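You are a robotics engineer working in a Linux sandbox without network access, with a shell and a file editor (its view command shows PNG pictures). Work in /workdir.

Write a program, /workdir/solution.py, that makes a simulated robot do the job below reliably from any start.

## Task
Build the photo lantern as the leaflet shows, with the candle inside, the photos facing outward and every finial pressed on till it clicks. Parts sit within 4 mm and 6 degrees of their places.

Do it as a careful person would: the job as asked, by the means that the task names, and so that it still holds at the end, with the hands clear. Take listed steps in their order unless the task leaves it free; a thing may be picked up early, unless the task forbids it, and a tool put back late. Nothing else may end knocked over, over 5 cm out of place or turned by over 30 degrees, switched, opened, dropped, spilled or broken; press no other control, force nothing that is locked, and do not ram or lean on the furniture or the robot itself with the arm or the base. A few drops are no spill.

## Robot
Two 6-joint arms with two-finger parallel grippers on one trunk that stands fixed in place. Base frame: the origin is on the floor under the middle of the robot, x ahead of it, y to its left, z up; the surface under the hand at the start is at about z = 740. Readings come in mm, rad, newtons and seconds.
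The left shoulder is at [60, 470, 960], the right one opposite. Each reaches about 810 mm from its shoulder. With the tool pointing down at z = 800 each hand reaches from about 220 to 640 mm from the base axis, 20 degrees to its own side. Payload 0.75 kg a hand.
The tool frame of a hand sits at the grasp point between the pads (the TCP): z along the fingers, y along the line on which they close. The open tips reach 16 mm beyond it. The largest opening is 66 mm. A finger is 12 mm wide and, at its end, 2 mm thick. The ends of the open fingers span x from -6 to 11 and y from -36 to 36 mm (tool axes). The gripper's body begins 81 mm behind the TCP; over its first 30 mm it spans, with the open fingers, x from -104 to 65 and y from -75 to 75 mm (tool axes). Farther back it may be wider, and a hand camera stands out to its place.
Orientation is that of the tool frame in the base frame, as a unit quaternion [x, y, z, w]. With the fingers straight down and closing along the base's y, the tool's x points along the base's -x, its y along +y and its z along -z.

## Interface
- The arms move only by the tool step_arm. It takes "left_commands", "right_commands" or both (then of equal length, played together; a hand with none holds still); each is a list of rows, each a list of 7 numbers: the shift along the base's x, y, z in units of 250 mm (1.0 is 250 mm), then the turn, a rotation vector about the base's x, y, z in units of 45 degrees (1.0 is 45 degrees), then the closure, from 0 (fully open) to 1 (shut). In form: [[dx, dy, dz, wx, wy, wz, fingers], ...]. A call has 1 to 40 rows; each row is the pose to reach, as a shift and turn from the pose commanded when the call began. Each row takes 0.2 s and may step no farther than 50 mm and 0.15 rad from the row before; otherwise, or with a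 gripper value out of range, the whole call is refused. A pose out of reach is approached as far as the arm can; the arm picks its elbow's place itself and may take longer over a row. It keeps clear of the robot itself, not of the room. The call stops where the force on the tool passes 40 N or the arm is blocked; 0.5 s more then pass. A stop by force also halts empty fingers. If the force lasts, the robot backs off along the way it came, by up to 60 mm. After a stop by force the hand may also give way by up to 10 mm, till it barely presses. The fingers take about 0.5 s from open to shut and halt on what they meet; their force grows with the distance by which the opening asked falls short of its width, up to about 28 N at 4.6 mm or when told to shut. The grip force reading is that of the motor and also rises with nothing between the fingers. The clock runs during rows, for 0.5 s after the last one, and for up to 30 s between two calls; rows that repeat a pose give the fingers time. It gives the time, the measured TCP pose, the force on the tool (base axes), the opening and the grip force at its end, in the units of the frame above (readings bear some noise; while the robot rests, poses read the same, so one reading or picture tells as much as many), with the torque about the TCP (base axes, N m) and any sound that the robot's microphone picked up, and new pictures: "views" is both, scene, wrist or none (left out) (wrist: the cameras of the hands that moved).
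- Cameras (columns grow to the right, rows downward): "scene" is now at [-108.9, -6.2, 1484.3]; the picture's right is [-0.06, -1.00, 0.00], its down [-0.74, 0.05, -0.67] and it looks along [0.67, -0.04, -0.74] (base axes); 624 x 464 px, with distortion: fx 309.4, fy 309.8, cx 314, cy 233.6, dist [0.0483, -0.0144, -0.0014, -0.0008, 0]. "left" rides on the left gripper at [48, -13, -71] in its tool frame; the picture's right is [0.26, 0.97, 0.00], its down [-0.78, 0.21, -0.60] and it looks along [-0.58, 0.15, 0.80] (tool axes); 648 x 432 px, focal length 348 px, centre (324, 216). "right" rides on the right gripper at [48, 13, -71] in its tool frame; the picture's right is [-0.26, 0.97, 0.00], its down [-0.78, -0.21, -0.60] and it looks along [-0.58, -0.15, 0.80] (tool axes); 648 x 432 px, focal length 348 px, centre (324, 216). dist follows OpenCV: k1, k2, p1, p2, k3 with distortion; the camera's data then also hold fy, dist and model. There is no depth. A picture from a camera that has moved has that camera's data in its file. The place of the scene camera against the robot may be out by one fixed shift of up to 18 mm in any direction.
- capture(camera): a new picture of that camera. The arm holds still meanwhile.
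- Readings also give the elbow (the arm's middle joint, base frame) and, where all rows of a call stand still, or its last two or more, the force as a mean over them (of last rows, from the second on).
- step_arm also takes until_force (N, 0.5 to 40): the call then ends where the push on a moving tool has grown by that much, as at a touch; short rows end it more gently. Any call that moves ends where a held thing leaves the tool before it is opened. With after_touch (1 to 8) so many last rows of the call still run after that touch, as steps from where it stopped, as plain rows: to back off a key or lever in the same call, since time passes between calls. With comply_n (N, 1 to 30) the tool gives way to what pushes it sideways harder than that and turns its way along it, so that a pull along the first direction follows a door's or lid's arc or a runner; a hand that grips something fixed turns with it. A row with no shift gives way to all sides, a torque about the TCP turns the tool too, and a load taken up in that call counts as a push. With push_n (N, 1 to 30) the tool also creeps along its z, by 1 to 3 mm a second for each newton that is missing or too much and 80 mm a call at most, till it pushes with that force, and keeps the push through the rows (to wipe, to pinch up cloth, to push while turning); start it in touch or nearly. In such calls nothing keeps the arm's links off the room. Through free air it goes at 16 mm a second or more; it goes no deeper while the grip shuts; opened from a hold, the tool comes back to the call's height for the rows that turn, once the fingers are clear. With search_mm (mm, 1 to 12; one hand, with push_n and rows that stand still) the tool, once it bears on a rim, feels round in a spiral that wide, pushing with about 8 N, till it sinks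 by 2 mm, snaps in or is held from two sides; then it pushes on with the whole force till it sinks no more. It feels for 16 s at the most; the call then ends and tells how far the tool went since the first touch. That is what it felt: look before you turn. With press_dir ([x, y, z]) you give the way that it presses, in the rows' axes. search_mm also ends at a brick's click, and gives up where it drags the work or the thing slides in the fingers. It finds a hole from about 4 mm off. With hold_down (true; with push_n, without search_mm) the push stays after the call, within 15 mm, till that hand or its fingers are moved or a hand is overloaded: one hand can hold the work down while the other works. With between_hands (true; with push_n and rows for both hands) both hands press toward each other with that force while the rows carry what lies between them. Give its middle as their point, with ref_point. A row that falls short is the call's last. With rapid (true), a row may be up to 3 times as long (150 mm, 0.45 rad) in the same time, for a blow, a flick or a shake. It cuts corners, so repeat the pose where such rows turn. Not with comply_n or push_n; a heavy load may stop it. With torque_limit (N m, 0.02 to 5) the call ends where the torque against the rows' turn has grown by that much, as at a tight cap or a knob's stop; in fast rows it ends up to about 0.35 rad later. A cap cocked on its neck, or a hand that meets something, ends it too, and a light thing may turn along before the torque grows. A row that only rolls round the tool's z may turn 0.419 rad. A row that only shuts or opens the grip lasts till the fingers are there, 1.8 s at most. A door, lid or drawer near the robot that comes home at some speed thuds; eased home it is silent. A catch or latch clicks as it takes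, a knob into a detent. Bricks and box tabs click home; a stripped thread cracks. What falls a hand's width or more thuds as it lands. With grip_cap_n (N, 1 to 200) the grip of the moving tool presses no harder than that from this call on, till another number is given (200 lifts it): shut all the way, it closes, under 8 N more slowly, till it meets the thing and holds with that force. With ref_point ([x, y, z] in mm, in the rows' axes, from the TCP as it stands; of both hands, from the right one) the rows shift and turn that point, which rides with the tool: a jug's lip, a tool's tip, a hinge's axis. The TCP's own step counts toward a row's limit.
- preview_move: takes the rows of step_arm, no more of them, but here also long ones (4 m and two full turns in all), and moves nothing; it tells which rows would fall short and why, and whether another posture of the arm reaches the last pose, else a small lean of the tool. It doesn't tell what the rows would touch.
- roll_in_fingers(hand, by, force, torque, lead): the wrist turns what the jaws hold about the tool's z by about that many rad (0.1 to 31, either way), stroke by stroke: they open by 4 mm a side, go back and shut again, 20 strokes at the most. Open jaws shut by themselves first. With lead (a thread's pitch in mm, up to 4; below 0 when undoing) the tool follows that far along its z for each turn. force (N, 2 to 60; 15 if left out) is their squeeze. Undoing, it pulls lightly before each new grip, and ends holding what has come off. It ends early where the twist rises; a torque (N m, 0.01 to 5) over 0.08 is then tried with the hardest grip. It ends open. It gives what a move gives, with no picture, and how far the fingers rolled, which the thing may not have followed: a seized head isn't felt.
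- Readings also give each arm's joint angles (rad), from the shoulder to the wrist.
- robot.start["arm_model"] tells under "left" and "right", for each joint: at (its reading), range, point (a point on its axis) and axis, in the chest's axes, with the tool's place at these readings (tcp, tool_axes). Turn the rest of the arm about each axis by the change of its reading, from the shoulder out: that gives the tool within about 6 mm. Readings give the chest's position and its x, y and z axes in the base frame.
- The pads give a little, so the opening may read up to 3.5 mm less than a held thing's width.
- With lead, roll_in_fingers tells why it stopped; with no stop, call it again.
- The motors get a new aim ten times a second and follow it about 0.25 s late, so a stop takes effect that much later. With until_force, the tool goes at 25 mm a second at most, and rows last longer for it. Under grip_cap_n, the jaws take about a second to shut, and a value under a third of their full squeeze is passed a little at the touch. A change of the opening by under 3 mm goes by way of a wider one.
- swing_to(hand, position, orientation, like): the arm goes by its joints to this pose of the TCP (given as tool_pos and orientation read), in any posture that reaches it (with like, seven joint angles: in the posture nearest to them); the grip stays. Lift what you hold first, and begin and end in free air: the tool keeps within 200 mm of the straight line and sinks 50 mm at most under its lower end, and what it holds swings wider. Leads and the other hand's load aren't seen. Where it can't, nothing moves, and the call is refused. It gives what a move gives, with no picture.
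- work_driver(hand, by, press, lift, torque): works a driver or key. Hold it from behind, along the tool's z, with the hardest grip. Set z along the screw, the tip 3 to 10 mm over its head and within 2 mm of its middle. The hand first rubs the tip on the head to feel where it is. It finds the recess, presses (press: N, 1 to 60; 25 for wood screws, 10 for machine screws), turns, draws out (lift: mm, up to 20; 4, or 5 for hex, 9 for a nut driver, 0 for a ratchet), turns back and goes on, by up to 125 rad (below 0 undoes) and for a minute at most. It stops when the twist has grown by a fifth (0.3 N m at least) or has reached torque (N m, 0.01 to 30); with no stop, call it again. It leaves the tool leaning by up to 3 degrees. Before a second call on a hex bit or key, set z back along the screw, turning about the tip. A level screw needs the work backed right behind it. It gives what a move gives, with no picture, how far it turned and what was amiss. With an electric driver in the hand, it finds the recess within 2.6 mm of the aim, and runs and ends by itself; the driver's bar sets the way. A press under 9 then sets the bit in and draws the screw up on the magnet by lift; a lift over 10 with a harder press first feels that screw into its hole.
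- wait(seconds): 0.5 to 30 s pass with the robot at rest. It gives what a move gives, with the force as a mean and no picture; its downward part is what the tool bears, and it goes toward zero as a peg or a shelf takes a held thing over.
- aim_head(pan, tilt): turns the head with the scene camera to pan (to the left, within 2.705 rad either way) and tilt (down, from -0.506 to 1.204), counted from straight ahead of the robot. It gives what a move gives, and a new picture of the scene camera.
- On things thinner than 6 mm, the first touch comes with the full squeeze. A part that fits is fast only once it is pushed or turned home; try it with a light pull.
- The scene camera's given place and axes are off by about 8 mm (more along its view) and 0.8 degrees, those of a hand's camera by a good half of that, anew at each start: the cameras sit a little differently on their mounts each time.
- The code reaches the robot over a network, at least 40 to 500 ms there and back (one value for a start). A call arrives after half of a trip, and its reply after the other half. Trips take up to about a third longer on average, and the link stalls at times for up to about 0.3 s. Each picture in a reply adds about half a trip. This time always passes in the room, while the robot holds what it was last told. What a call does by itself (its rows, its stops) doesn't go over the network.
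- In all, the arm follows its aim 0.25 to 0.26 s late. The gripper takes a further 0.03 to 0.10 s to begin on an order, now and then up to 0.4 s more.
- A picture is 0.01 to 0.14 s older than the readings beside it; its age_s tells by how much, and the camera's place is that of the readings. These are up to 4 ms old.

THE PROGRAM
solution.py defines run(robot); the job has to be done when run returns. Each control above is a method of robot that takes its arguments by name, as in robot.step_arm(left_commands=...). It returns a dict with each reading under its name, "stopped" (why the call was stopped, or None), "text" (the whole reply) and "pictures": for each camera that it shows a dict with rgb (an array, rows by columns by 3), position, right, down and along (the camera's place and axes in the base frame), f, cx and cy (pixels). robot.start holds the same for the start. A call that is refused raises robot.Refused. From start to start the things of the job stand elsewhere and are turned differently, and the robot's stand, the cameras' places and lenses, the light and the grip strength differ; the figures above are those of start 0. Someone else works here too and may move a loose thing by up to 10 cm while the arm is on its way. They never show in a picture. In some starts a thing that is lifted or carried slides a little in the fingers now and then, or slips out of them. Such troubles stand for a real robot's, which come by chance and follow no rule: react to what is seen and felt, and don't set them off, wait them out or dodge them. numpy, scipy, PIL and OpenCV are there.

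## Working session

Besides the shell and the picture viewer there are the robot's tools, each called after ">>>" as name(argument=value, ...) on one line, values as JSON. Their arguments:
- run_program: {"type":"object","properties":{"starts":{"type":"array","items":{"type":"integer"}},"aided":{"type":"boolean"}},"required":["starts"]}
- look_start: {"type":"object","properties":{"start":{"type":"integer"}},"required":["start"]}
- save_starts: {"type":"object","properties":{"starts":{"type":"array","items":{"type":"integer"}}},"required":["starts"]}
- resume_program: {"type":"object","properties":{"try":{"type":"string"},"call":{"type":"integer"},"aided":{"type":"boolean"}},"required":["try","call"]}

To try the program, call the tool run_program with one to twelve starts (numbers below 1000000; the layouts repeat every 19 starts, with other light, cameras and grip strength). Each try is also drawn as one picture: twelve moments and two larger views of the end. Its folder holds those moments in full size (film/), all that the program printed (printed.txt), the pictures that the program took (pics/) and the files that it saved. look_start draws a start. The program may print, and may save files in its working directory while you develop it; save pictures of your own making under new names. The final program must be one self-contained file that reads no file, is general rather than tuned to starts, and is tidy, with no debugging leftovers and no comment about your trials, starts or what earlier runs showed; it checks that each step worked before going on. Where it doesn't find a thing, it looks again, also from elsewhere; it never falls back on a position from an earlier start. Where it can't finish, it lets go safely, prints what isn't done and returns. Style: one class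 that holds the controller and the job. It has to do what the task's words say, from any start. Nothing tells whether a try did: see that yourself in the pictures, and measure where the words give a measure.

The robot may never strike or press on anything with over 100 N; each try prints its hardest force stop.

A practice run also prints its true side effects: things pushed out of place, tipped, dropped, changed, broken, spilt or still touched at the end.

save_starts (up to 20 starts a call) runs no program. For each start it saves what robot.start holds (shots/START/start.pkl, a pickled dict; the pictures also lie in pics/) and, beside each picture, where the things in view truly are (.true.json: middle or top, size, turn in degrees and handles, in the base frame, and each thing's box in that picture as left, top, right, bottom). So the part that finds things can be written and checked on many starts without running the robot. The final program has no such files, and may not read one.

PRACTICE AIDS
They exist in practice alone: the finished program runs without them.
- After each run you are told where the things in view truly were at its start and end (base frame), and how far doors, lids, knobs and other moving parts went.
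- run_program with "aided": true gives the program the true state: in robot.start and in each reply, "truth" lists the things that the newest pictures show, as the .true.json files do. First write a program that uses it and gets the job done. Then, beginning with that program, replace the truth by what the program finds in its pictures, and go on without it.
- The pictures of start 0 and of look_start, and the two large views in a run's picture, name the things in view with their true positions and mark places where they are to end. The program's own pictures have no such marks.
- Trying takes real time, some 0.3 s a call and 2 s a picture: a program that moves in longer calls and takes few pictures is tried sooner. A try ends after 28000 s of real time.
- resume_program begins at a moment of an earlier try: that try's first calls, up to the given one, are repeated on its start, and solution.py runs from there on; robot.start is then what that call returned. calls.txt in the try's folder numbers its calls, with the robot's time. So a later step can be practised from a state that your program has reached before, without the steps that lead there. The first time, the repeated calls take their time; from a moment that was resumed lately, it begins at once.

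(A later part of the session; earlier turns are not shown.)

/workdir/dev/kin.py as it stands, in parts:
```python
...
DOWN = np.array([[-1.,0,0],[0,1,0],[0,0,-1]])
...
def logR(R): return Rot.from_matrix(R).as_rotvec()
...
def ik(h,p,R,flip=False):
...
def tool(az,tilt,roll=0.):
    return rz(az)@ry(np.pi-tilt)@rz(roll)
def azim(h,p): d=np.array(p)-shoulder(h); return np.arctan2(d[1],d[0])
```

View /workdir/tmp/a.png

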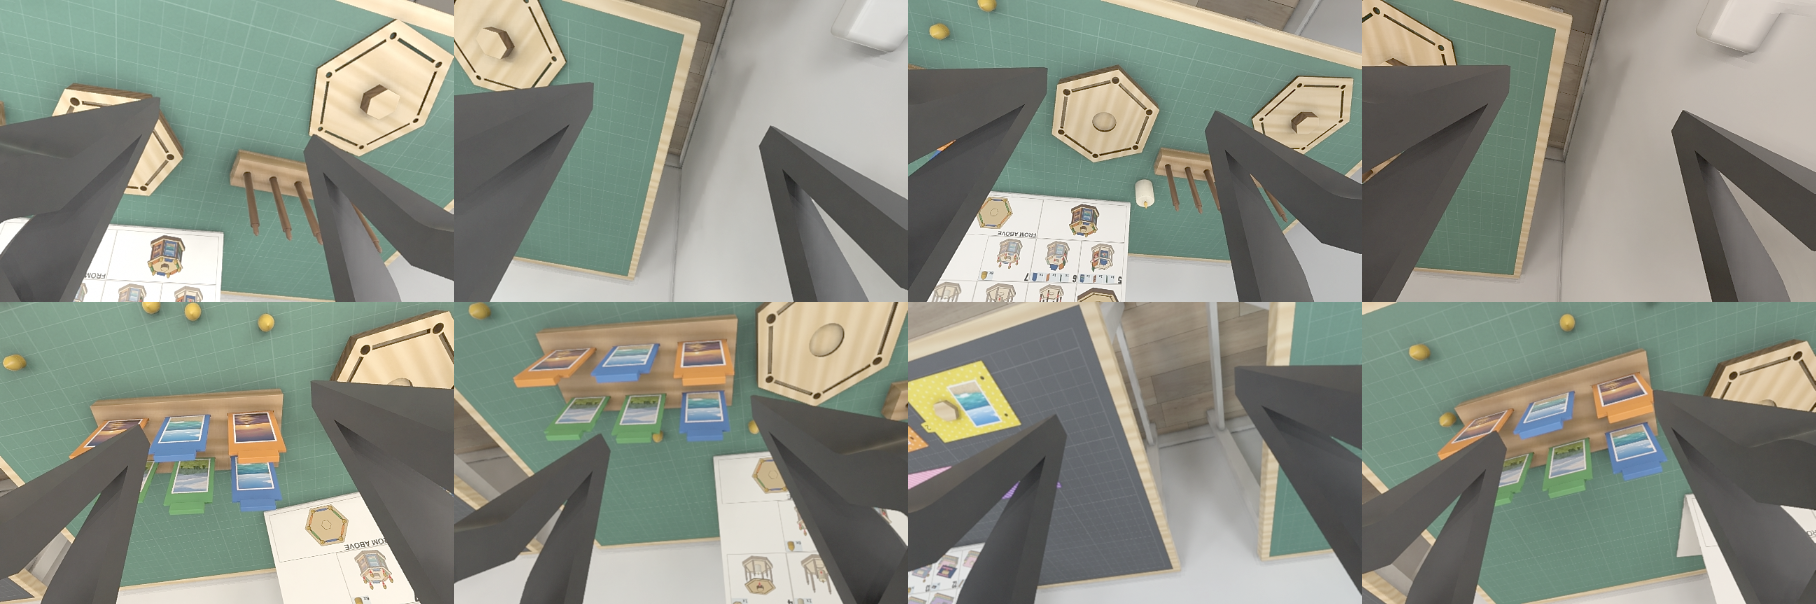

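```bash
cd /workdir; cat > dev/base.py <<'E'
import cv2, pickle, time
class X:
    def __init__(s, robot):
        s.r=robot; s.last=robot.start; s.grip={'left':0.,'right':0.}; s.log=[]; s.truth={}
        s.cmd={h:s.pose(h) for h in ('left','right')}
    def pose(s,h):
        return np.array(s.last[h+'_tool_pos'],float), Rot.from_quat(s.last[h+'_orientation']).as_matrix()
    def move(s,h,p,R=None,grip=None,step=40,rstep=0.12,hold=0,tag='',quiet=False,**kw):
        p0,R0=s.cmd[h]
        if R is None: R=R0
        p=np.array(p,float)
        if ik(h,p,R) is None: print('UNREACHABLE',h,p); return
        if grip is not None: s.grip[h]=grip
        w=logR(R@R0.T)
        n=int(max(1,np.ceil(np.linalg.norm(p-p0)/step),np.ceil(np.linalg.norm(w)/rstep)))
        rows=[list((p-p0)*(i/n)/250)+list(w*(i/n)/(np.pi/4))+[s.grip[h]] for i in range(1,n+1)]
        rows+= [rows[-1]]*hold
        s.last=s.r.step_arm(**{h+'_commands':[[float(x) for x in r] for r in rows]},**kw)
        s.cmd[h]=(p,R)
        q,Q=s.pose(h)
        s.log.append(dict(h=h,p=p,R=R,tag=tag,n=n,hold=hold,state={k:v for k,v in s.last.items() if k!='pictures'}))
        if not quiet: print('move',tag,h,p.round(1),'err',(q-p).round(1),np.degrees(logR(Q@R.T)).round(2),'F',s.last[h+'_contact_force'],'open',s.last[h+'_opening'],s.last['stopped'],'t',s.last['clock'])
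        return s.last
    def snap(s,c,name):
        o=s.r.capture(camera=c)
        d=dict(o['pictures'][c]); d['state']={k:v for k,v in s.last.items() if k!='pictures'}; d['truth']=o.get('truth'); d['hand']=c
        pickle.dump(d,open(name+'.pkl','wb'))
        return d
    def save(s): pickle.dump(s.log,open('log.pkl','wb'))
def camC(h):
    sg=1 if h=='left' else -1
    C=np.array([[0.2565*sg,0.9665,0],[-0.7755,0.2057*sg,-0.597],[-0.577,0.153*sg,0.8022]]).T
    u,_,vt=np.linalg.svd(C); return u@vt,np.array([48,-12.8*sg,-71])
def view(h,target,dist,az,tilt,roll=0,px=(324,90)):
    R=tool(az,np.radians(tilt),np.radians(roll)); C,c=camC(h)
    d=R@C@np.array([(px[0]-324)/348,(px[1]-216)/348,1]); d/=np.linalg.norm(d)
    return np.array(target)-d*dist-R@c,R
E
cat dev/kin.py dev/base.py > solution.py; cat >> solution.py <<'E'
def run(robot):
    x=X(robot); t0=time.time()
    T={}
    for t in robot.start['truth']: T.setdefault(t['name'],[]).append(np.array(t['centre']))
    x.move('left',[300,400,1020],DOWN)
    h='right'
    B=T['lantern base'][0]+[0,0,11]
    k=0
    def shot(h,name,*a,**kw):
        p,R=view(h,*a,**kw)
        if x.move(h,p,R,hold=1,tag=name) is not None: x.snap(h,name)
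    x.move(h,[400,-300,1000],DOWN)
    az=azim(h,B)
    for i,(d,da,tl) in enumerate([(300,0,0),(220,0,0),(220,-40,0),(220,40,0),(200,0,25),(200,0,45),(300,0,45),(150,0,15)]):
        shot(h,f'base{i}',B,d,az+np.radians(da),tl,px=(324,140))
    p=np.array([400,-80,880.]); R=tool(azim(h,p),np.radians(20))
    x.move(h,p,R,hold=2)
    for ax in range(3):
        for d in [1,2,3,4,6,8,10,12,11,10,9,8,6,4,2,0]:
            x.move(h,p+np.eye(3)[ax]*d,tag=f'ax{ax}',quiet=True)
    print(robot.wait(seconds=3)['text'])
    for g in (0,0.3,0.6,0.8,1.0):
        x.move(h,p,grip=g,hold=3); x.snap(h,f'fingR{g}')
    x.move(h,[380,-200,960],tool(azim(h,p),0),grip=0)
    shot(h,'cand0',[401,-218,790],200,0.6,0,px=(324,120))
    shot(h,'fin0',[354,-376,752],130,0.3,10,px=(324,150))
    shot(h,'fin1',[354,-376,752],110,0.3,45,px=(324,150))
    x.move(h,[330,-400,950],tool(0,0.3))
    shot(h,'sl0',[459,-318,820],180,0,40,px=(324,160))
    shot(h,'sl1',[456,-408,820],180,0,40,px=(324,160))
    x.move(h,[400,-400,950],tool(0,0.3))
    shot(h,'sl2',[459,-318,870],130,0,0,px=(324,160))
    shot(h,'sl3',[459,-318,870],130,np.pi/2,20,px=(324,160))
    shot(h,'sl4',[459,-318,830],200,np.pi/2,0,px=(324,160))
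    x.move(h,[300,-400,1020],DOWN)
    h='left'
    P=T['lantern top'][0]
    az=azim(h,P)
    for i,(d,da,tl) in enumerate([(300,0,0),(220,0,0),(220,40,0),(200,0,25),(200,0,45),(150,0,15)]):
        shot(h,f'top{i}',P,d,az+np.radians(da),tl,px=(324,140))
    x.move(h,[400,300,950],tool(0,0.3))
    shot(h,'pil0',[585,272,813],200,-0.2,45,px=(324,170))
    shot(h,'pil1',[585,272,870],110,-0.2,45,px=(324,170))
    shot(h,'pil2',[585,272,870],150,-0.2,0,px=(324,170))
    for g in (0,0.3,0.6,0.8,1.0):
        x.move(h,[400,300,950],tool(0,0.3),grip=g,hold=3); x.snap(h,f'fingL{g}')
    print(robot.preview_move(left_commands=[[2,0,0,0,0,0,0]]))
    x.save(); print('real',time.time()-t0)
E
```

```text
(no output)
```

>>> run_program(starts=[10], aided=true)

```text
start 10: the program ran to its end; ended at 192 s after 128 calls; force stops 0; side effects: none; picture: runs/004_start10/film.png
truly, at the start (base frame, mm): lantern base middle [377.0, -22.0, 752.0], turned -168.0 degrees; lantern pillar middle [592.0, 315.0, 813.0], turned -100.0 degrees; lantern pillar middle [585.0, 272.0, 813.0], turned -100.0 degrees; lantern pillar middle [578.0, 228.0, 813.0], turned -100.0 degrees; lantern pillar middle [571.0, 185.0, 813.0], turned -100.0 degrees; lantern pillar middle [563.0, 141.0, 813.0], turned -100.0 degrees; lantern pillar middle [556.0, 98.0, 813.0], turned -100.0 degrees; battery candle middle [401.0, -218.0, 774.0], turned -114.0 degrees; lantern top middle [388.0, 232.0, 753.0], turned -113.0 degrees; blue photo slide middle [456.0, -408.0, 809.0], turned -89.0 degrees; orange photo slide middle [459.0, -318.0, 809.0], turned -89.0 degrees; green photo slide middle [532.0, -497.0, 809.0], turned -89.0 degrees; blue photo slide middle [534.0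, -317.0, 809.0], turned -89.0 degrees; orange photo slide middle [457.0, -498.0, 809.0], turned -89.0 degrees; green photo slide middle [535.0, -407.0, 809.0], turned -89.0 degrees; gold finial middle [354.0, -376.0, 752.0], turned 144.0 degrees
truly, at the end (base frame, mm): lantern base middle [377.0, -22.0, 752.0], turned -168.0 degrees; lantern pillar middle [592.0, 315.0, 813.0], turned -100.0 degrees; lantern pillar middle [585.0, 272.0, 813.0], turned -100.0 degrees; lantern pillar middle [578.0, 228.0, 813.0], turned -100.0 degrees; lantern pillar middle [571.0, 185.0, 813.0], turned -100.0 degrees; lantern pillar middle [563.0, 141.0, 813.0], turned -100.0 degrees; lantern pillar middle [556.0, 98.0, 813.0], turned -100.0 degrees; battery candle middle [401.0, -218.0, 774.0], turned -114.0 degrees; lantern top middle [388.0, 232.0, 753.0], turned -113.0 degrees; blue photo slide middle [456.0, -408.0, 809.0], turned -89.0 degrees; orange photo slide middle [459.0, -318.0, 809.0], turned -89.0 degrees; green photo slide middle [532.0, -497.0, 809.0], turned -89.0 degrees; blue photo slide middle [534.0, -317.0, 809.0], turned -89.0 degrees; orange photo slide middle [457.0, -498.0, 809.0], turned -89.0 degrees; green photo slide middle [535.0, -407.0, 809.0], turned -89.0 degrees; gold finial middle [354.0, -376.0, 752.0], turned 144.0 degrees
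(row 1: the arm is stretched; short by 270.0 mm and 0.0 rad; no clear posture reaches the last pose from here)', 'truth': [{'name': 'lantern base', 'centre': [377.0, -22.0, 752.0], 'size': [200.0, 173.0, 24.0], 'yaw': -168.0, 'tilt': 0, 'foot_top_z': [740.0, 763.0]}, {'name': 'lantern pillar', 'centre': [592.0, 315.0, 813.0], 'size': [12.0, 12.0, 133.0], 'yaw': -100.0, 'tilt': 0, 'foot_top_z': [746.0, 879.0]}, {'name': 'lantern pillar', 'centre': [585.0, 272.0, 813.0], 'size': [12.0, 12.0, 133.0], 'yaw': -100.0, 'tilt': 0, 'foot_top_z': [746.0, 879.0]}, {'name': 'lantern pillar', 'centre': [571.0, 185.0, 813.0], 'size': [12.0, 12.0, 133.0], 'yaw': -100.0, 'tilt': 0, 'foot_top_z': [746.0, 879.0]}, {'name': 'lantern pillar', 'centre': [563.0, 141.0, 813.0], 'size': [12.0, 12.0, 133.0], 'yaw': -100.0, 'tilt': 0, 'foot_top_z': [746.0, 879.0]}, {'name': 'lantern pillar', 'centre': [556.0, 98.0, 813.0], 'size': [12.0, 12.0, 133.0], 'yaw': -100.0, 'tilt': 0, 'foot_top_z': [746.0, 879.0]}, {'name': 'battery candle', 'centre': [401.0, -218.0, 774.0], 'size': [41.0, 41.0, 68.0], 'yaw': -114.0, 'tilt': 0, 'foot_top_z': [740.0, 808.0]}, {'name': 'lantern top', 'centre': [388.0, 232.0, 753.0], 'size': [200.0, 173.0, 26.0], 'yaw': -113.0, 'tilt': 0, 'foot_top_z': [740.0, 766.0]}, {'name': 'blue photo slide', 'centre': [456.0, -408.0, 809.0], 'size': [64.0, 8.0, 127.0], 'yaw': -89.0, 'tilt': 2, 'foot_top_z': [746.0, 873.0]}, {'name': 'orange photo slide', 'centre': [459.0, -318.0, 809.0], 'size': [64.0, 8.0, 127.0], 'yaw': -89.0, 'tilt': 2, 'foot_top_z': [746.0, 873.0]}, {'name': 'green photo slide', 'centre': [532.0, -497.0, 809.0], 'size': [64.0, 8.0, 127.0], 'yaw': -89.0, 'tilt': 2, 'foot_top_z': [746.0, 873.0]}, {'name': 'blue photo slide', 'centre': [534.0, -317.0, 809.0], 'size':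 [64.0, 8.0, 127.0], 'yaw': -89.0, 'tilt': 2, 'foot_top_z': [746.0, 873.0]}, {'name': 'orange photo slide', 'centre': [457.0, -498.0, 809.0], 'size': [64.0, 8.0, 127.0], 'yaw': -89.0, 'tilt': 2, 'foot_top_z': [746.0, 873.0]}, {'name': 'green photo slide', 'centre': [535.0, -407.0, 809.0], 'size': [64.0, 8.0, 127.0], 'yaw': -89.0, 'tilt': 2, 'foot_top_z': [746.0, 873.0]}, {'name': 'gold finial', 'centre': [354.0, -376.0, 752.0], 'size': [18.0, 18.0, 25.0], 'yaw': 144.0, 'tilt': 0, 'foot_top_z': [740.0, 765.0]}, {'name': 'gold finial', 'centre': [307.0, -208.0, 752.0], 'size': [18.0, 18.0, 25.0], 'yaw': 165.0, 'tilt': 0, 'foot_top_z': [740.0, 765.0]}], 'pictures': {}}
real 169.41856598854065
```

```bash
cd /workdir; cut -c1-200 runs/004_start10/printed.txt | grep -v '^\(left\|right\|chest\|head\)' | head -60; cat > dev/mont.py <<'E'
import sys,pickle,cv2,numpy as np
def mont(fs,out='/workdir/tmp/a.png',cols=3,sc=1.0,rot=True):
    ims=[]
    for f in fs:
        im=pickle.load(open(f,'rb'))['rgb'][:,:,::-1] if f.endswith('pkl') else cv2.imread(f)
        if rot and im.shape[0]==432: im=cv2.rotate(im,cv2.ROTATE_180)
        im=cv2.resize(im,(int(648*sc),int(432*sc)),interpolation=cv2.INTER_AREA if sc<1 else cv2.INTER_CUBIC)
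        cv2.putText(im,f.split('/')[-1][:-4],(5,18),0,.6,(0,255,255),2); ims.append(im)
    while len(ims)%cols: ims.append(np.zeros_like(ims[0]))
    cv2.imwrite(out,np.vstack([np.hstack(ims[i:i+cols]) for i in range(0,len(ims),cols)]))
if __name__=='__main__': mont(sys.argv[3:],cols=int(sys.argv[1]),sc=float(sys.argv[2]))
E
R=runs/004_start10; python3 dev/mont.py 3 1 $R/base{1,4,5,7}.pkl $R/top{1,3,4,5}.pkl $R/cand0.pkl
```

```text
move  left [ 300.  400. 1020.] err [-0.6 -1.1  6.1] [-0.46  0.46  0.34] F [5.9, -2.8, 2.2] open 66.1 None t 2.6
move  right [ 400. -300. 1000.] err [ 3.5 -0.4 -1.7] [-0.11  0.23  0.34] F [10.1, 4.0, 3.5] open 66.0 None t 4.0
move base0 right [320.3 -69.4 965.3] err [ 0.8 -4.2 -1.3] [ 0.15  0.46 -0.46] F [-7.0, -10.7, -2.9] open 66.0 None t 6.9
move base1 right [345.6 -48.3 892.5] err [-4.7 -3.2 -2.3] [-0.26  0.51 -0.2 ] F [-8.6, -11.5, -0.8] open 66.0 None t 9.9
move base2 right [336.  -22.  892.5] err [ 0.7 -6.  -1.1] [-0.64 -0.43  0.1 ] F [-7.1, -13.3, -0.6] open 66.0 None t 13.2
move base3 right [369.9 -62.3 892.5] err [-2.1 -1.1 -9.6] [-0.55  1.6  -0.26] F [8.6, 13.4, -1.0] open 66.0 None t 17.7
move base4 right [326.5 -79.  850.4] err [ 0.9 -4.3 -4.8] [-0.05  0.63  0.25] F [7.7, 7.6, -2.8] open 66.0 None t 21.2
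move base5 right [311.8 -99.7 819.3] err [ 2.9 -2.1  5. ] [ 0.94 -0.25  0.11] F [1.2, 2.6, 4.1] open 66.0 None t 24.0
move base6 right [ 249.7 -169.1  855.5] err [ 2.7 -2.3  3. ] [ 0.7   0.08 -0.06] F [4.5, 5.2, -5.7] open 66.0 None t 26.6
move base7 right [358.1 -43.4 823.4] err [-82.8 -95.5  25. ] [ 18.74 -12.24   0.46] F [-5.2, -6.2, 2.0] open 66.0 None t 29.4
move  right [400. -80. 880.] err [-116.3  -64.4  -25.7] [ 14.19 -10.4    5.32] F [1.2, 5.1, -4.3] open 66.0 None t 31.8
clock: 96.6
move  right [400. -80. 880.] err [-112.7  -64.   -16.9] [ 15.02 -10.95   5.12] F [0.7, -1.2, 2.1] open 66.0 None t 98.6
move  right [400. -80. 880.] err [-112.5  -63.9  -16.9] [ 15.08 -11.05   5.01] F [0.1, -1.8, 2.8] open 45.8 None t 101.3
move  right [400. -80. 880.] err [-112.6  -63.9  -17. ] [ 15.08 -11.05   5.01] F [-0.7, -3.0, 0.9] open 26.1 None t 104.3
move  right [400. -80. 880.] err [-112.7  -63.8  -17.2] [ 15.08 -11.05   5.01] F [-1.2, -1.6, 1.7] open 12.8 None t 107.1
move  right [400. -80. 880.] err [-112.4  -63.7  -17.1] [ 15.13 -11.15   5.  ] F [1.1, -1.9, 3.4] open 0.0 None t 110.0
move  right [ 380. -200.  960.] err [-117.   -63.4  -22.7] [15.79 -8.87  4.07] F [-1.9, 0.5, -5.4] open 66.3 None t 112.9
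move cand0 right [ 379.6 -225.7  905.4] err [-113.1  -60.2  -13. ] [ 13.69 -13.85   4.94] F [1.6, 1.8, 5.0] open 66.3 None t 114.8
move fin0 right [ 339.4 -378.7  796. ] err [-94.7   5.5  34.7] [  7.43 -13.2   12.91] F [2.0, 0.2, 2.9] open 66.3 None t 117.3
move fin1 right [ 336.3 -382.   772.8] err [-91.6   8.3  57.5] [-6.49 18.86 12.75] F [1.2, 1.7, 2.9] open 66.3 None t 119.4
move  right [ 330. -400.  950.] err [-95.9   6.7  50.3] [ 4.72 20.56 12.04] F [-6.3, 0.3, -4.1] open 66.3 None t 122.4
move sl0 right [ 377.2 -309.5  867.1] err [-91.    5.9  56.4] [ 0.29 20.13 12.02] F [3.5, 1.3, 2.9] open 66.3 None t 124.5
move sl1 right [ 374.2 -399.5  867.1] err [-92.    8.4  56.6] [ 0.39 20.24 12.42] F [5.3, 5.1, 0.6] open 66.3 None t 127.1
move  right [ 400. -400.  950.] err [-95.7   7.   51.6] [ 4.8  20.68 11.46] F [-6.6, 0.2, -4.1] open 66.3 None t 129.7
move sl2 right [ 449.  -315.4  914.3] err [-94.8   3.5  51.8] [ 7.85 20.78  8.89] F [-7.1, -3.6, -2.9] open 66.3 None t 131.7
move sl3 right [ 456.4 -342.6  908.2] err [-91.9   8.3  49.4] [-20.32   5.97  11.75] F [8.8, 4.5, 1.6] open 66.3 None t 136.7
move sl4 right [ 448.1 -359.3  936.4] err [-94.2   4.4  51.9] [-19.99   9.55   9.14] F [-7.5, -6.1, -3.1] open 66.3 None t 139.4
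move  right [ 300. -400. 1020.] err [-88.8   8.1  55.6] [ 8.2  20.32 10.04] F [5.0, 2.2, 4.0] open 66.3 None t 144.1
move top0 left [319.  258.7 955.3] err [-4.3  3.1  4.9] [-0.41  1.34  0.58] F [-5.4, 3.6, -1.3] open 66.1 None t 146.6
move top1 left [349.8 246.8 882.5] err [-3.3  0.2  6.8] [-0.69  0.83  0.22] F [-2.1, 0.4, 2.7] open 66.1 None t 149.3
move top2 left [349.2 218.8 882.5] err [-2.8  4.9  3.8] [-0.46  0.1  -0.14] F [-5.3, 5.8, 0.4] open 66.1 None t 152.6
move top3 left [321.8 269.7 840.4] err [-3.3  1.5  2.8] [-0.47  1.32 -0.53] F [5.1, -5.8, -4.4] open 66.1 None t 156.0
move top4 left [301.3 284.6 809.3] err [12.  -7.  23.9] [ 7.73 11.98 -0.36] F [5.6, -5.1, -4.6] open 66.1 None t 158.5
move top5 left [363.3 246.2 813.4] err [ 7.  -7.6 24.5] [ 7.08 12.2  -0.59] F [-5.1, 5.4, 0.9] open 66.1 None t 161.6
move  left [400. 300. 950.] err [  8.6 -10.3  14.4] [ 0.09 14.78 -0.57] F [0.9, -0.5, -4.6] open 66.1 None t 164.7
move pil0 left [478.8 281.1 853.8] err [11.4 -9.4 27.5] [ 2.04 13.5  -0.78] F [0.8, -0.7, 4.9] open 66.1 None t 167.0
move pil1 left [564.8 275.1 885.1] err [ 7.8 -9.  20.2] [ 2.01 14.12 -0.56] F [-9.6, 3.9, 0.4] open 66.1 None t 169.7
move pil2 left [561.7 270.7 930. ] err [11.4 -9.8 15.4] [ 0.69  6.84 -0.38] F [-6.8, 2.5, 0.8] open 66.1 None t 173.2
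move  left [400. 300. 950.] err [ -5.9  -3.1 -25.6] [ 1.06 15.81 -0.07] F [8.2, -4.1, -1.7] open 66.1 None t 178.8
move  left [400. 300. 950.] err [ -7.4  -2.  -27.1] [ 1.3  15.93 -0.15] F [6.4, -4.7, -0.9] open 45.9 None t 181.8
move  left [400. 300. 950.] err [ -7.5  -1.7 -27. ] [ 1.3  15.93 -0.15] F [5.7, -2.5, -1.2] open 26.0 None t 184.6
move  left [400. 300. 950.] err [ -7.6  -1.5 -26.8] [ 1.42 15.93 -0.13] F [5.6, -2.5, -1.1] open 13.0 None t 187.5
move  left [400. 300. 950.] err [ -7.6  -1.8 -26.7] [ 1.3  15.81 -0.15] F [5.9, -1.7, -1.8] open 0.0 None t 190.4
{'stopped': None, 'text': 'left hand would fall short: row 1 (row 1: the arm is stretched; short by 270.0 mm and 0.0 rad; no clear posture reaches the last pose from here)', 'left hand would fall shor
real 169.41856598854065
```

View /workdir/tmp/a.png

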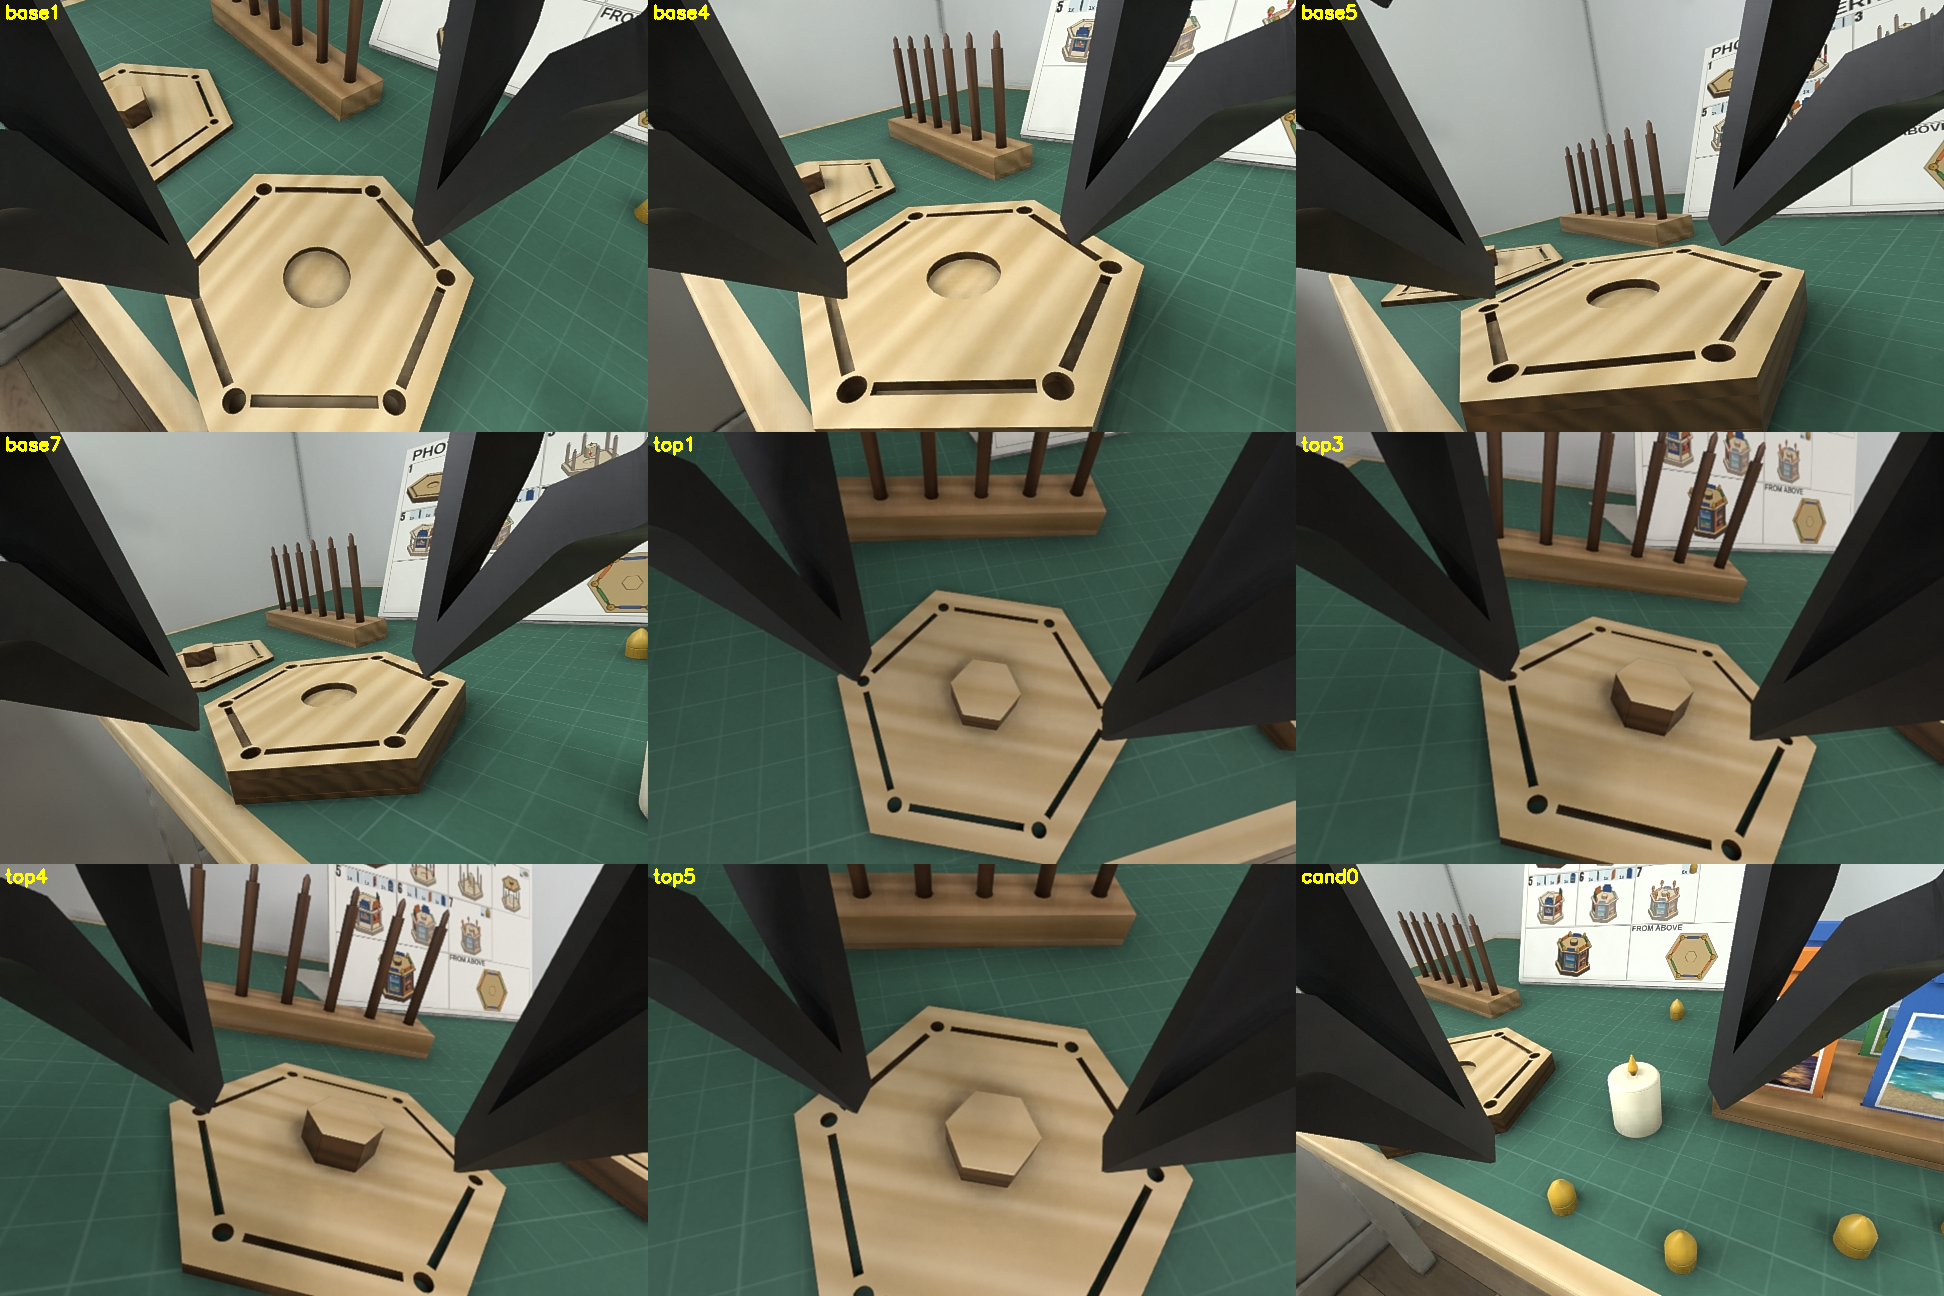

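```bash
cd /workdir; python3 - <<'E'
import sys; sys.path.insert(0,'dev')
from kin import *
import pickle
L=pickle.load(open('runs/004_start10/log.pkl','rb'))
std=set(L[0]['state'].keys())
for e in L:
    st=e['state']
    ex={k:v for k,v in st.items() if k not in std and 'joints allow' not in k}
    if ex: print(e['tag'],ex, st[e['h']+'_joint angles'])
p0=None
for e in L:
    if e['tag'].startswith('ax'):
        st=e['state']; p=np.array(st['right_tool_pos'])
        if p0 is None: p0=p.copy()
        print(e['tag'],e['p']-[400,-80,880],(p-p0).round(1),st['right_joint angles'],st['right_contact_force'],st['clock'])
E
R=runs/004_start10; python3 dev/mont.py 3 1 $R/{fin1,sl0,sl2,sl3,pil0,pil1,fingR0.8,fingR1.0,fingL1.0}.pkl
```

```text
base7 {'right hand out of reach, approached as far as the arm can': "row 2 (row 2: the arm can't take that pose from this posture; short by 21.0 mm and 0.07 rad)"} [1.0, 0.129, 0.0, 2.384, 0.48, -0.024, -0.447]
 {'right hand out of reach, approached as far as the arm can': "row 1 (row 1: the arm can't take that pose from this posture; short by 25.0 mm and 0.035 rad)"} [0.97, 0.11, 0.0, 2.382, 0.503, -0.007, -0.48]
 {'left_mean force': [0.4, -0.39, -0.01], 'right_mean force': [0.6, -1.84, 2.41]} [0.96, 0.089, 0.0, 2.379, 0.572, 0.003, -0.555]
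 {'left_mean force': [-0.18, -0.6, 0.44], 'right_mean force': [0.96, -2.02, 2.14]} [0.962, 0.089, 0.0, 2.379, 0.574, 0.0, -0.553]
 {'left_mean force': [-0.32, -0.67, 0.29], 'right_mean force': [-0.57, -2.52, 1.7]} [0.962, 0.089, 0.0, 2.379, 0.576, 0.0, -0.555]
 {'left_mean force': [-0.32, -0.48, 0.15], 'right_mean force': [-0.57, -2.21, 1.68]} [0.962, 0.089, 0.0, 2.379, 0.574, 0.0, -0.555]
 {'left_mean force': [-0.19, -0.51, 0.2], 'right_mean force': [0.7, -1.87, 2.26]} [0.962, 0.089, 0.0, 2.379, 0.572, -0.002, -0.552]
fin0 {'right hand out of reach, approached as far as the arm can': "row 3 (row 3: the arm would meet the robot's body; short by 5.0 mm and 0.0 rad)"} [0.414, -0.321, 0.0, 2.889, 0.463, 0.159, -0.552]
fin1 {'right hand out of reach, approached as far as the arm can': "row 1 (row 1: the arm would meet the robot's body; short by 4.0 mm and 0.105 rad)"} [0.412, -0.319, 0.0, 2.892, 0.476, 0.154, -0.559]
top4 {'left hand out of reach, approached as far as the arm can': "row 2 (row 2: the arm can't take that pose from this posture; short by 13.0 mm and 0.122 rad)"} [0.646, -0.003, 0.0, 2.594, 0.295, 0.017, -0.276]
pil2 {'left hand out of reach, approached as far as the arm can': 'row 7 (row 7: the arm is stretched; short by 8.0 mm and 0.122 rad)'} [0.375, 1.03, 0.0, 0.271, 0.035, 1.957, 0.178]
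 {'left_mean force': [7.74, -3.54, -0.62], 'right_mean force': [-0.31, -0.79, -0.15]} [0.492, 0.14, 0.0, 1.859, -0.03, 1.129, 0.501]
 {'left_mean force': [7.14, -3.33, -1.47], 'right_mean force': [-0.16, -0.78, -0.22]} [0.492, 0.138, 0.0, 1.868, -0.031, 1.129, 0.501]
 {'left_mean force': [5.96, -2.13, -1.56], 'right_mean force': [-0.19, -0.72, -0.16]} [0.492, 0.138, 0.0, 1.868, -0.033, 1.129, 0.501]
 {'left_mean force': [5.85, -2.16, -1.68], 'right_mean force': [-0.33, -0.71, -0.2]} [0.494, 0.138, 0.0, 1.868, -0.035, 1.129, 0.501]
 {'left_mean force': [6.5, -2.89, -1.45], 'right_mean force': [-0.05, -0.41, -0.31]} [0.494, 0.136, 0.0, 1.869, -0.035, 1.127, 0.501]
ax0 [1. 0. 0.] [0. 0. 0.] [0.97, 0.11, 0.0, 2.382, 0.503, -0.007, -0.482] [0.3, 2.2, -3.0] 33.0
ax0 [2. 0. 0.] [ 1.  -0.4  0.2] [0.967, 0.11, 0.0, 2.382, 0.508, -0.007, -0.482] [-1.1, 1.5, -2.7] 34.3
ax0 [3. 0. 0.] [ 1.7 -0.6  0.4] [0.965, 0.108, 0.0, 2.382, 0.508, -0.007, -0.483] [-3.2, -0.7, -3.0] 35.6
ax0 [4. 0. 0.] [ 1.9 -0.5  0.7] [0.965, 0.108, 0.0, 2.382, 0.506, -0.007, -0.483] [-4.1, -0.4, -3.1] 36.9
ax0 [6. 0. 0.] [ 4.5 -0.5  1.8] [0.96, 0.108, 0.0, 2.377, 0.499, -0.003, -0.485] [-6.0, -4.4, -0.6] 38.1
ax0 [8. 0. 0.] [ 6.4 -0.8  2.6] [0.955, 0.108, 0.0, 2.374, 0.492, 0.0, -0.487] [-5.7, -4.4, -0.5] 39.4
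ax0 [10.  0.  0.] [ 7.8 -0.9  3.1] [0.949, 0.108, 0.0, 2.368, 0.494, 0.005, -0.489] [-5.8, -5.2, -0.1] 40.6
ax0 [12.  0.  0.] [ 9.9 -0.3  4.3] [0.946, 0.11, 0.0, 2.365, 0.503, 0.009, -0.496] [-6.0, -4.7, 1.7] 42.0
ax0 [11.  0.  0.] [10.7  0.1  4.1] [0.942, 0.112, 0.0, 2.358, 0.524, 0.017, -0.517] [-3.5, -2.8, 0.8] 43.2
ax0 [10.  0.  0.] [10.8  0.3  4.2] [0.942, 0.112, 0.0, 2.358, 0.529, 0.017, -0.522] [-0.8, -1.0, 0.6] 44.6
ax0 [9. 0. 0.] [10.9  0.3  4.2] [0.942, 0.112, 0.0, 2.358, 0.531, 0.016, -0.524] [-0.5, -0.1, 1.2] 45.8
ax0 [8. 0. 0.] [11.   0.4  4.4] [0.942, 0.112, 0.0, 2.358, 0.532, 0.016, -0.524] [0.4, 0.0, 1.1] 47.0
ax0 [6. 0. 0.] [11.4  0.7  4.9] [0.944, 0.112, 0.0, 2.358, 0.536, 0.009, -0.522] [3.3, 3.2, -0.6] 48.4
ax0 [4. 0. 0.] [9.7 1.  4.6] [0.948, 0.112, 0.0, 2.361, 0.536, 0.007, -0.52] [4.1, 3.9, 0.2] 49.6
ax0 [2. 0. 0.] [7.4 0.3 2.6] [0.953, 0.112, 0.0, 2.368, 0.539, 0.002, -0.518] [5.5, 4.5, -1.2] 50.8
ax0 [0. 0. 0.] [ 5.4 -0.5  1.6] [0.958, 0.112, 0.0, 2.375, 0.541, -0.005, -0.517] [5.6, 6.0, -2.7] 52.1
ax1 [0. 1. 0.] [4.2 0.1 1.5] [0.962, 0.11, 0.0, 2.375, 0.546, -0.005, -0.518] [4.2, 3.9, -1.8] 53.3
ax1 [0. 2. 0.] [3.9 0.2 1.5] [0.962, 0.11, 0.0, 2.375, 0.55, -0.005, -0.524] [2.9, 2.8, -2.3] 54.7
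ax1 [0. 3. 0.] [3.8 0.2 1.6] [0.962, 0.11, 0.0, 2.375, 0.553, -0.005, -0.527] [0.5, 0.9, -1.7] 55.9
ax1 [0. 4. 0.] [3.8 0.4 1.7] [0.963, 0.11, 0.0, 2.375, 0.559, -0.005, -0.532] [-1.9, -1.5, 0.4] 57.2
ax1 [0. 6. 0.] [3.3 1.3 1.9] [0.965, 0.11, 0.0, 2.375, 0.569, -0.007, -0.538] [-2.8, -4.4, 2.4] 58.4
ax1 [0. 8. 0.] [3.1 3.5 2.7] [0.969, 0.112, 0.0, 2.37, 0.585, -0.007, -0.555] [-4.0, -6.4, 2.7] 59.7
ax1 [ 0. 10.  0.] [3.3 4.8 3.1] [0.97, 0.113, 0.0, 2.367, 0.599, -0.007, -0.565] [-3.6, -6.6, 3.0] 61.0
ax1 [ 0. 12.  0.] [2.6 7.1 2. ] [0.976, 0.12, 0.0, 2.361, 0.635, -0.007, -0.599] [-3.5, -6.3, 4.3] 62.2
ax1 [ 0. 11.  0.] [2.7 7.4 2.2] [0.976, 0.12, 0.0, 2.361, 0.646, -0.007, -0.611] [-2.0, -5.2, 2.1] 63.5
ax1 [ 0. 10.  0.] [2.8 7.6 2.4] [0.976, 0.12, 0.0, 2.36, 0.656, -0.009, -0.623] [-1.2, -1.7, 2.5] 64.7
ax1 [0. 9. 0.] [2.9 7.5 2.5] [0.976, 0.12, 0.0, 2.36, 0.667, -0.009, -0.632] [0.3, -1.8, 0.5] 66.0
ax1 [0. 8. 0.] [2.9 7.6 2.5] [0.976, 0.12, 0.0, 2.36, 0.672, -0.009, -0.641] [0.3, 0.4, -0.1] 67.2
ax1 [0. 6. 0.] [2.8 7.6 2.5] [0.976, 0.12, 0.0, 2.36, 0.682, -0.009, -0.651] [2.6, 4.9, -1.7] 68.5
ax1 [0. 4. 0.] [2.2 6.6 1.5] [0.976, 0.12, 0.0, 2.363, 0.686, -0.009, -0.656] [4.4, 7.7, -3.5] 69.8
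ax1 [0. 2. 0.] [1.2 5.1 1.5] [0.976, 0.117, 0.0, 2.368, 0.688, -0.009, -0.658] [3.6, 9.1, -4.9] 71.1
ax1 [0. 0. 0.] [1.3 3.6 1.7] [0.974, 0.113, 0.0, 2.374, 0.681, -0.009, -0.66] [3.7, 7.9, -4.1] 72.3
ax2 [0. 0. 1.] [1.2 3.3 1.6] [0.972, 0.112, 0.0, 2.374, 0.681, -0.007, -0.66] [3.6, 7.8, -4.3] 73.7
ax2 [0. 0. 2.] [1.2 2.7 2.8] [0.972, 0.108, 0.0, 2.374, 0.679, -0.003, -0.661] [2.8, 6.7, -4.5] 75.0
ax2 [0. 0. 3.] [1.2 2.5 4.4] [0.969, 0.103, 0.0, 2.375, 0.679, 0.002, -0.663] [2.0, 7.2, -3.8] 76.2
ax2 [0. 0. 4.] [1.4 2.3 5. ] [0.969, 0.099, 0.0, 2.375, 0.677, 0.003, -0.665] [3.1, 7.2, -4.6] 77.5
ax2 [0. 0. 6.] [1.3 2.1 6.6] [0.967, 0.094, 0.0, 2.375, 0.677, 0.007, -0.665] [2.9, 6.6, -4.2] 78.9
ax2 [0. 0. 8.] [0.9 2.  7.5] [0.965, 0.091, 0.0, 2.375, 0.677, 0.012, -0.665] [2.4, 5.8, -3.9] 80.1
ax2 [ 0.  0. 10.] [1.7 1.3 9.6] [0.962, 0.084, 0.0, 2.377, 0.663, 0.019, -0.654] [1.3, 6.2, -4.0] 81.4
ax2 [ 0.  0. 12.] [ 1.3  1.1 11.7] [0.96, 0.077, 0.0, 2.377, 0.618, 0.024, -0.607] [1.1, 5.3, -3.9] 82.6
ax2 [ 0.  0. 11.] [ 1.4  0.8 11.9] [0.96, 0.075, 0.0, 2.377, 0.595, 0.024, -0.585] [0.9, 4.8, -3.6] 83.9
ax2 [ 0.  0. 10.] [ 1.5  0.8 11.9] [0.96, 0.075, 0.0, 2.377, 0.583, 0.024, -0.572] [0.4, 2.9, -1.2] 85.1
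ax2 [0. 0. 9.] [ 1.7  0.8 12.1] [0.96, 0.075, 0.0, 2.377, 0.574, 0.024, -0.565] [1.2, 1.1, -0.8] 86.4
ax2 [0. 0. 8.] [ 2.   0.9 12.3] [0.96, 0.075, 0.0, 2.377, 0.572, 0.021, -0.562] [0.8, 0.4, 0.2] 87.7
ax2 [0. 0. 6.] [ 3.   0.9 13.1] [0.96, 0.075, 0.0, 2.377, 0.571, 0.016, -0.56] [0.1, -1.8, 2.2] 88.9
ax2 [0. 0. 4.] [ 3.4  0.9 11.6] [0.96, 0.079, 0.0, 2.377, 0.572, 0.012, -0.559] [0.3, -2.9, 2.7] 90.1
ax2 [0. 0. 2.] [4.2 0.7 9.6] [0.96, 0.087, 0.0, 2.377, 0.572, 0.003, -0.555] [0.9, -2.4, 2.7] 91.3
ax2 [0. 0. 0.] [4.1 0.7 9.3] [0.96, 0.087, 0.0, 2.377, 0.572, 0.003, -0.555] [1.3, -1.6, 2.7] 92.6
```

View /workdir/tmp/a.png

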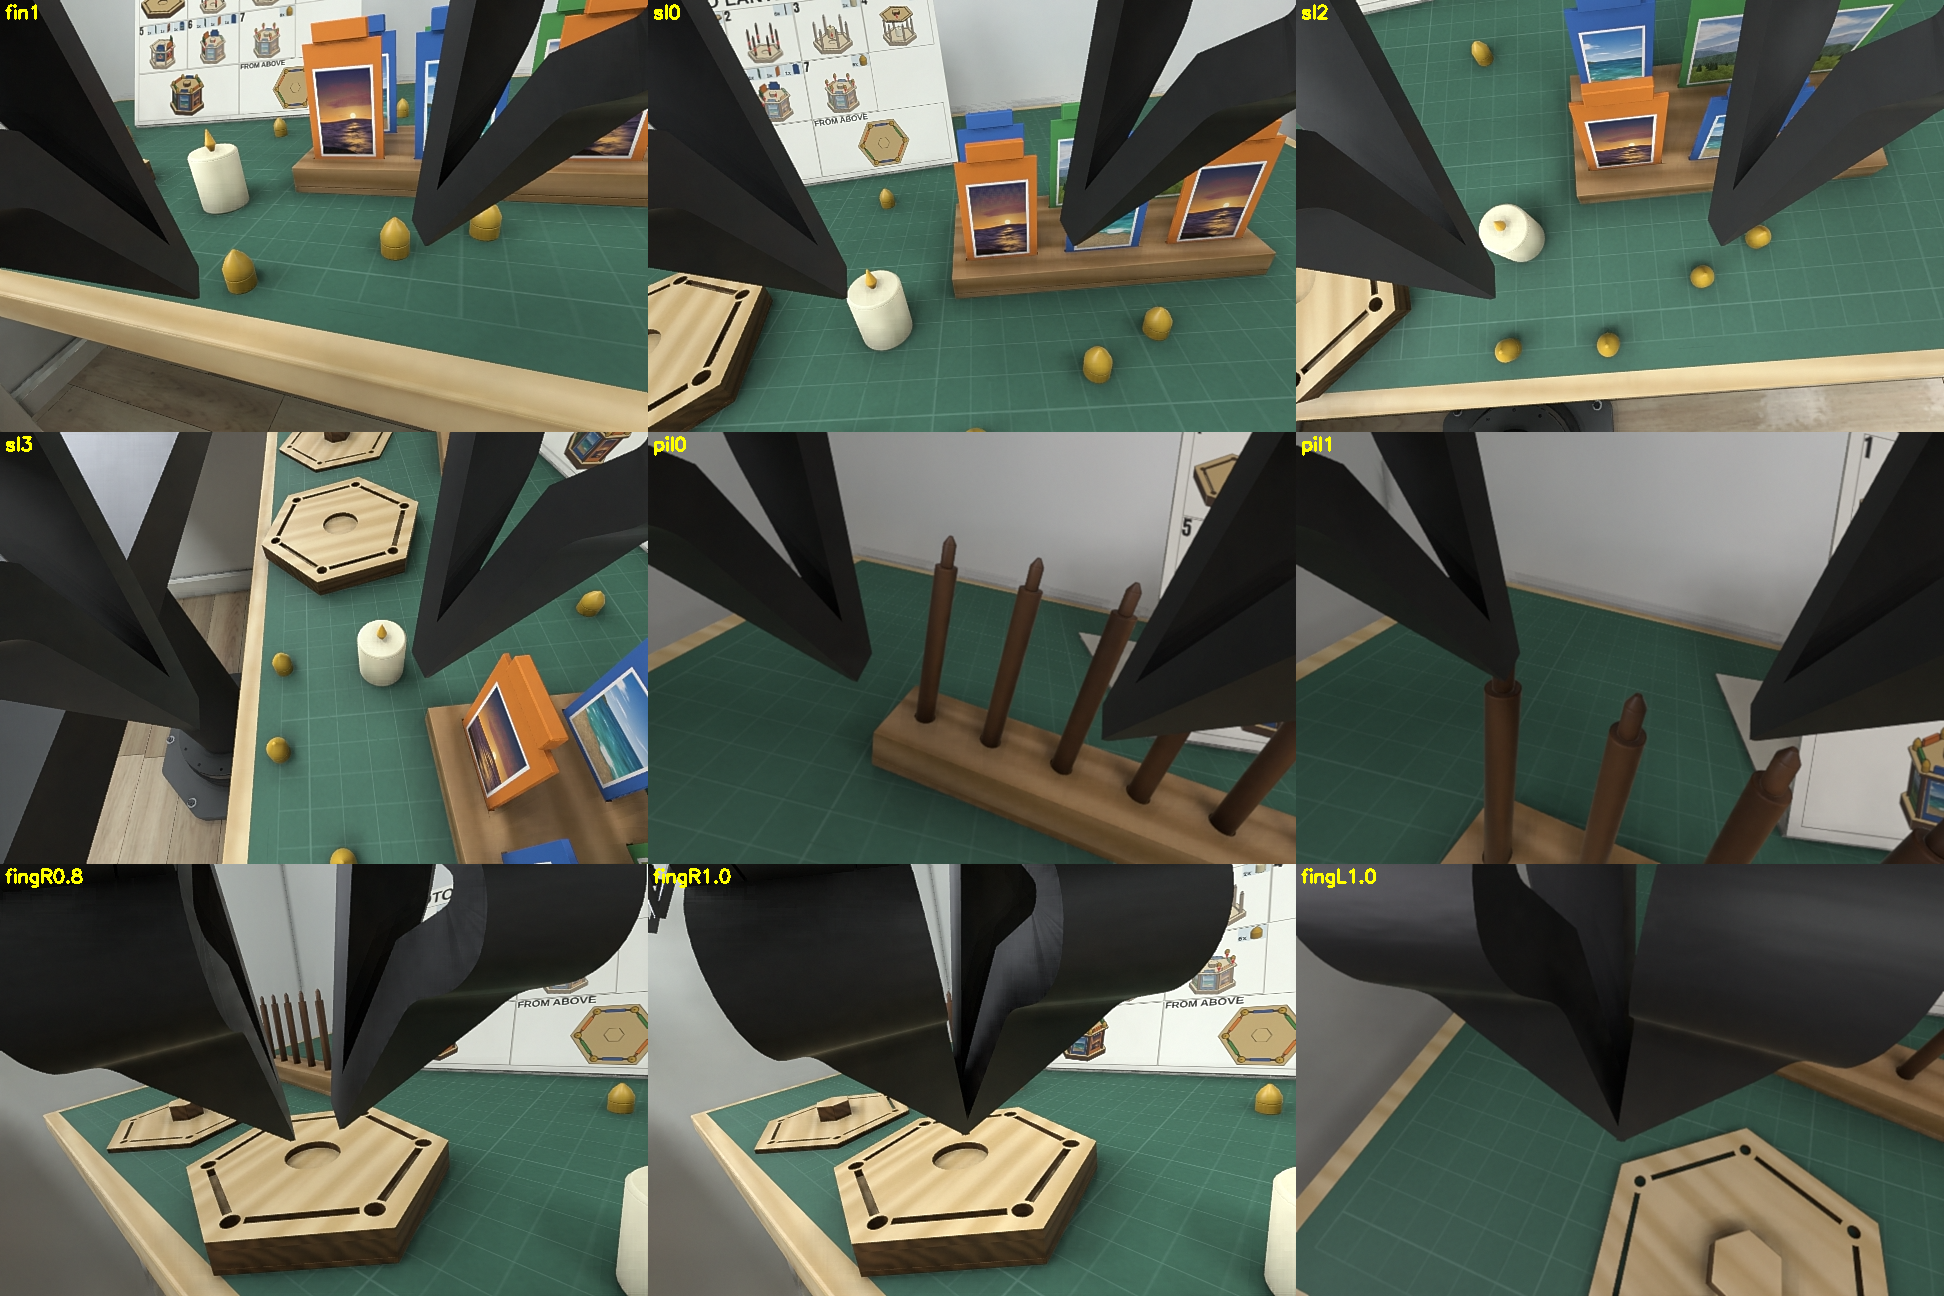

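```bash
cd /workdir
cat > dev/metro.py <<'E'
import sys; sys.path.insert(0,'/workdir/dev')
from kin import *
import pickle,cv2
from scipy.optimize import least_squares
K=np.array([[348,0,324],[0,348,216],[0,0,1.]])
def load(f):
    d=pickle.load(open(f,'rb')); d['C']=np.stack([d['right'],d['down'],d['along']],1); return d
def proj(C,c,P):
    q=(np.asarray(P)-c)@C; return q[...,:2]/q[...,2:]*348+[324,216]
E
python3 - <<'E'
import sys; sys.path.insert(0,'/workdir/dev')
from metro import *
out=[]
for f,pts in [('base1',[(264,189),(373,191),(446,277),(394,402),(234,400)]),('top1',[(296,175),(401,191),(391,397),(246,372),(215,248)])]:
    d=load(f'runs/004_start10/{f}.pkl'); im=cv2.rotate(d['rgb'],cv2.ROTATE_180)
    idx=[0,1,2,3,4] if f=='base1' else [0,1,3,4,5]
    ang=np.radians(-60*np.array(idx)+120)
    Q=np.stack([np.cos(ang),-np.sin(ang)],1)*82*4+450
    H,_=cv2.findHomography(np.array(pts,float),Q)
    w=cv2.warpPerspective(im,H,(900,900),flags=cv2.INTER_CUBIC)
    out.append(w[:,:,::-1])
cv2.imwrite('tmp/a.png',np.hstack(out))
E
```

```text
(no output)
```

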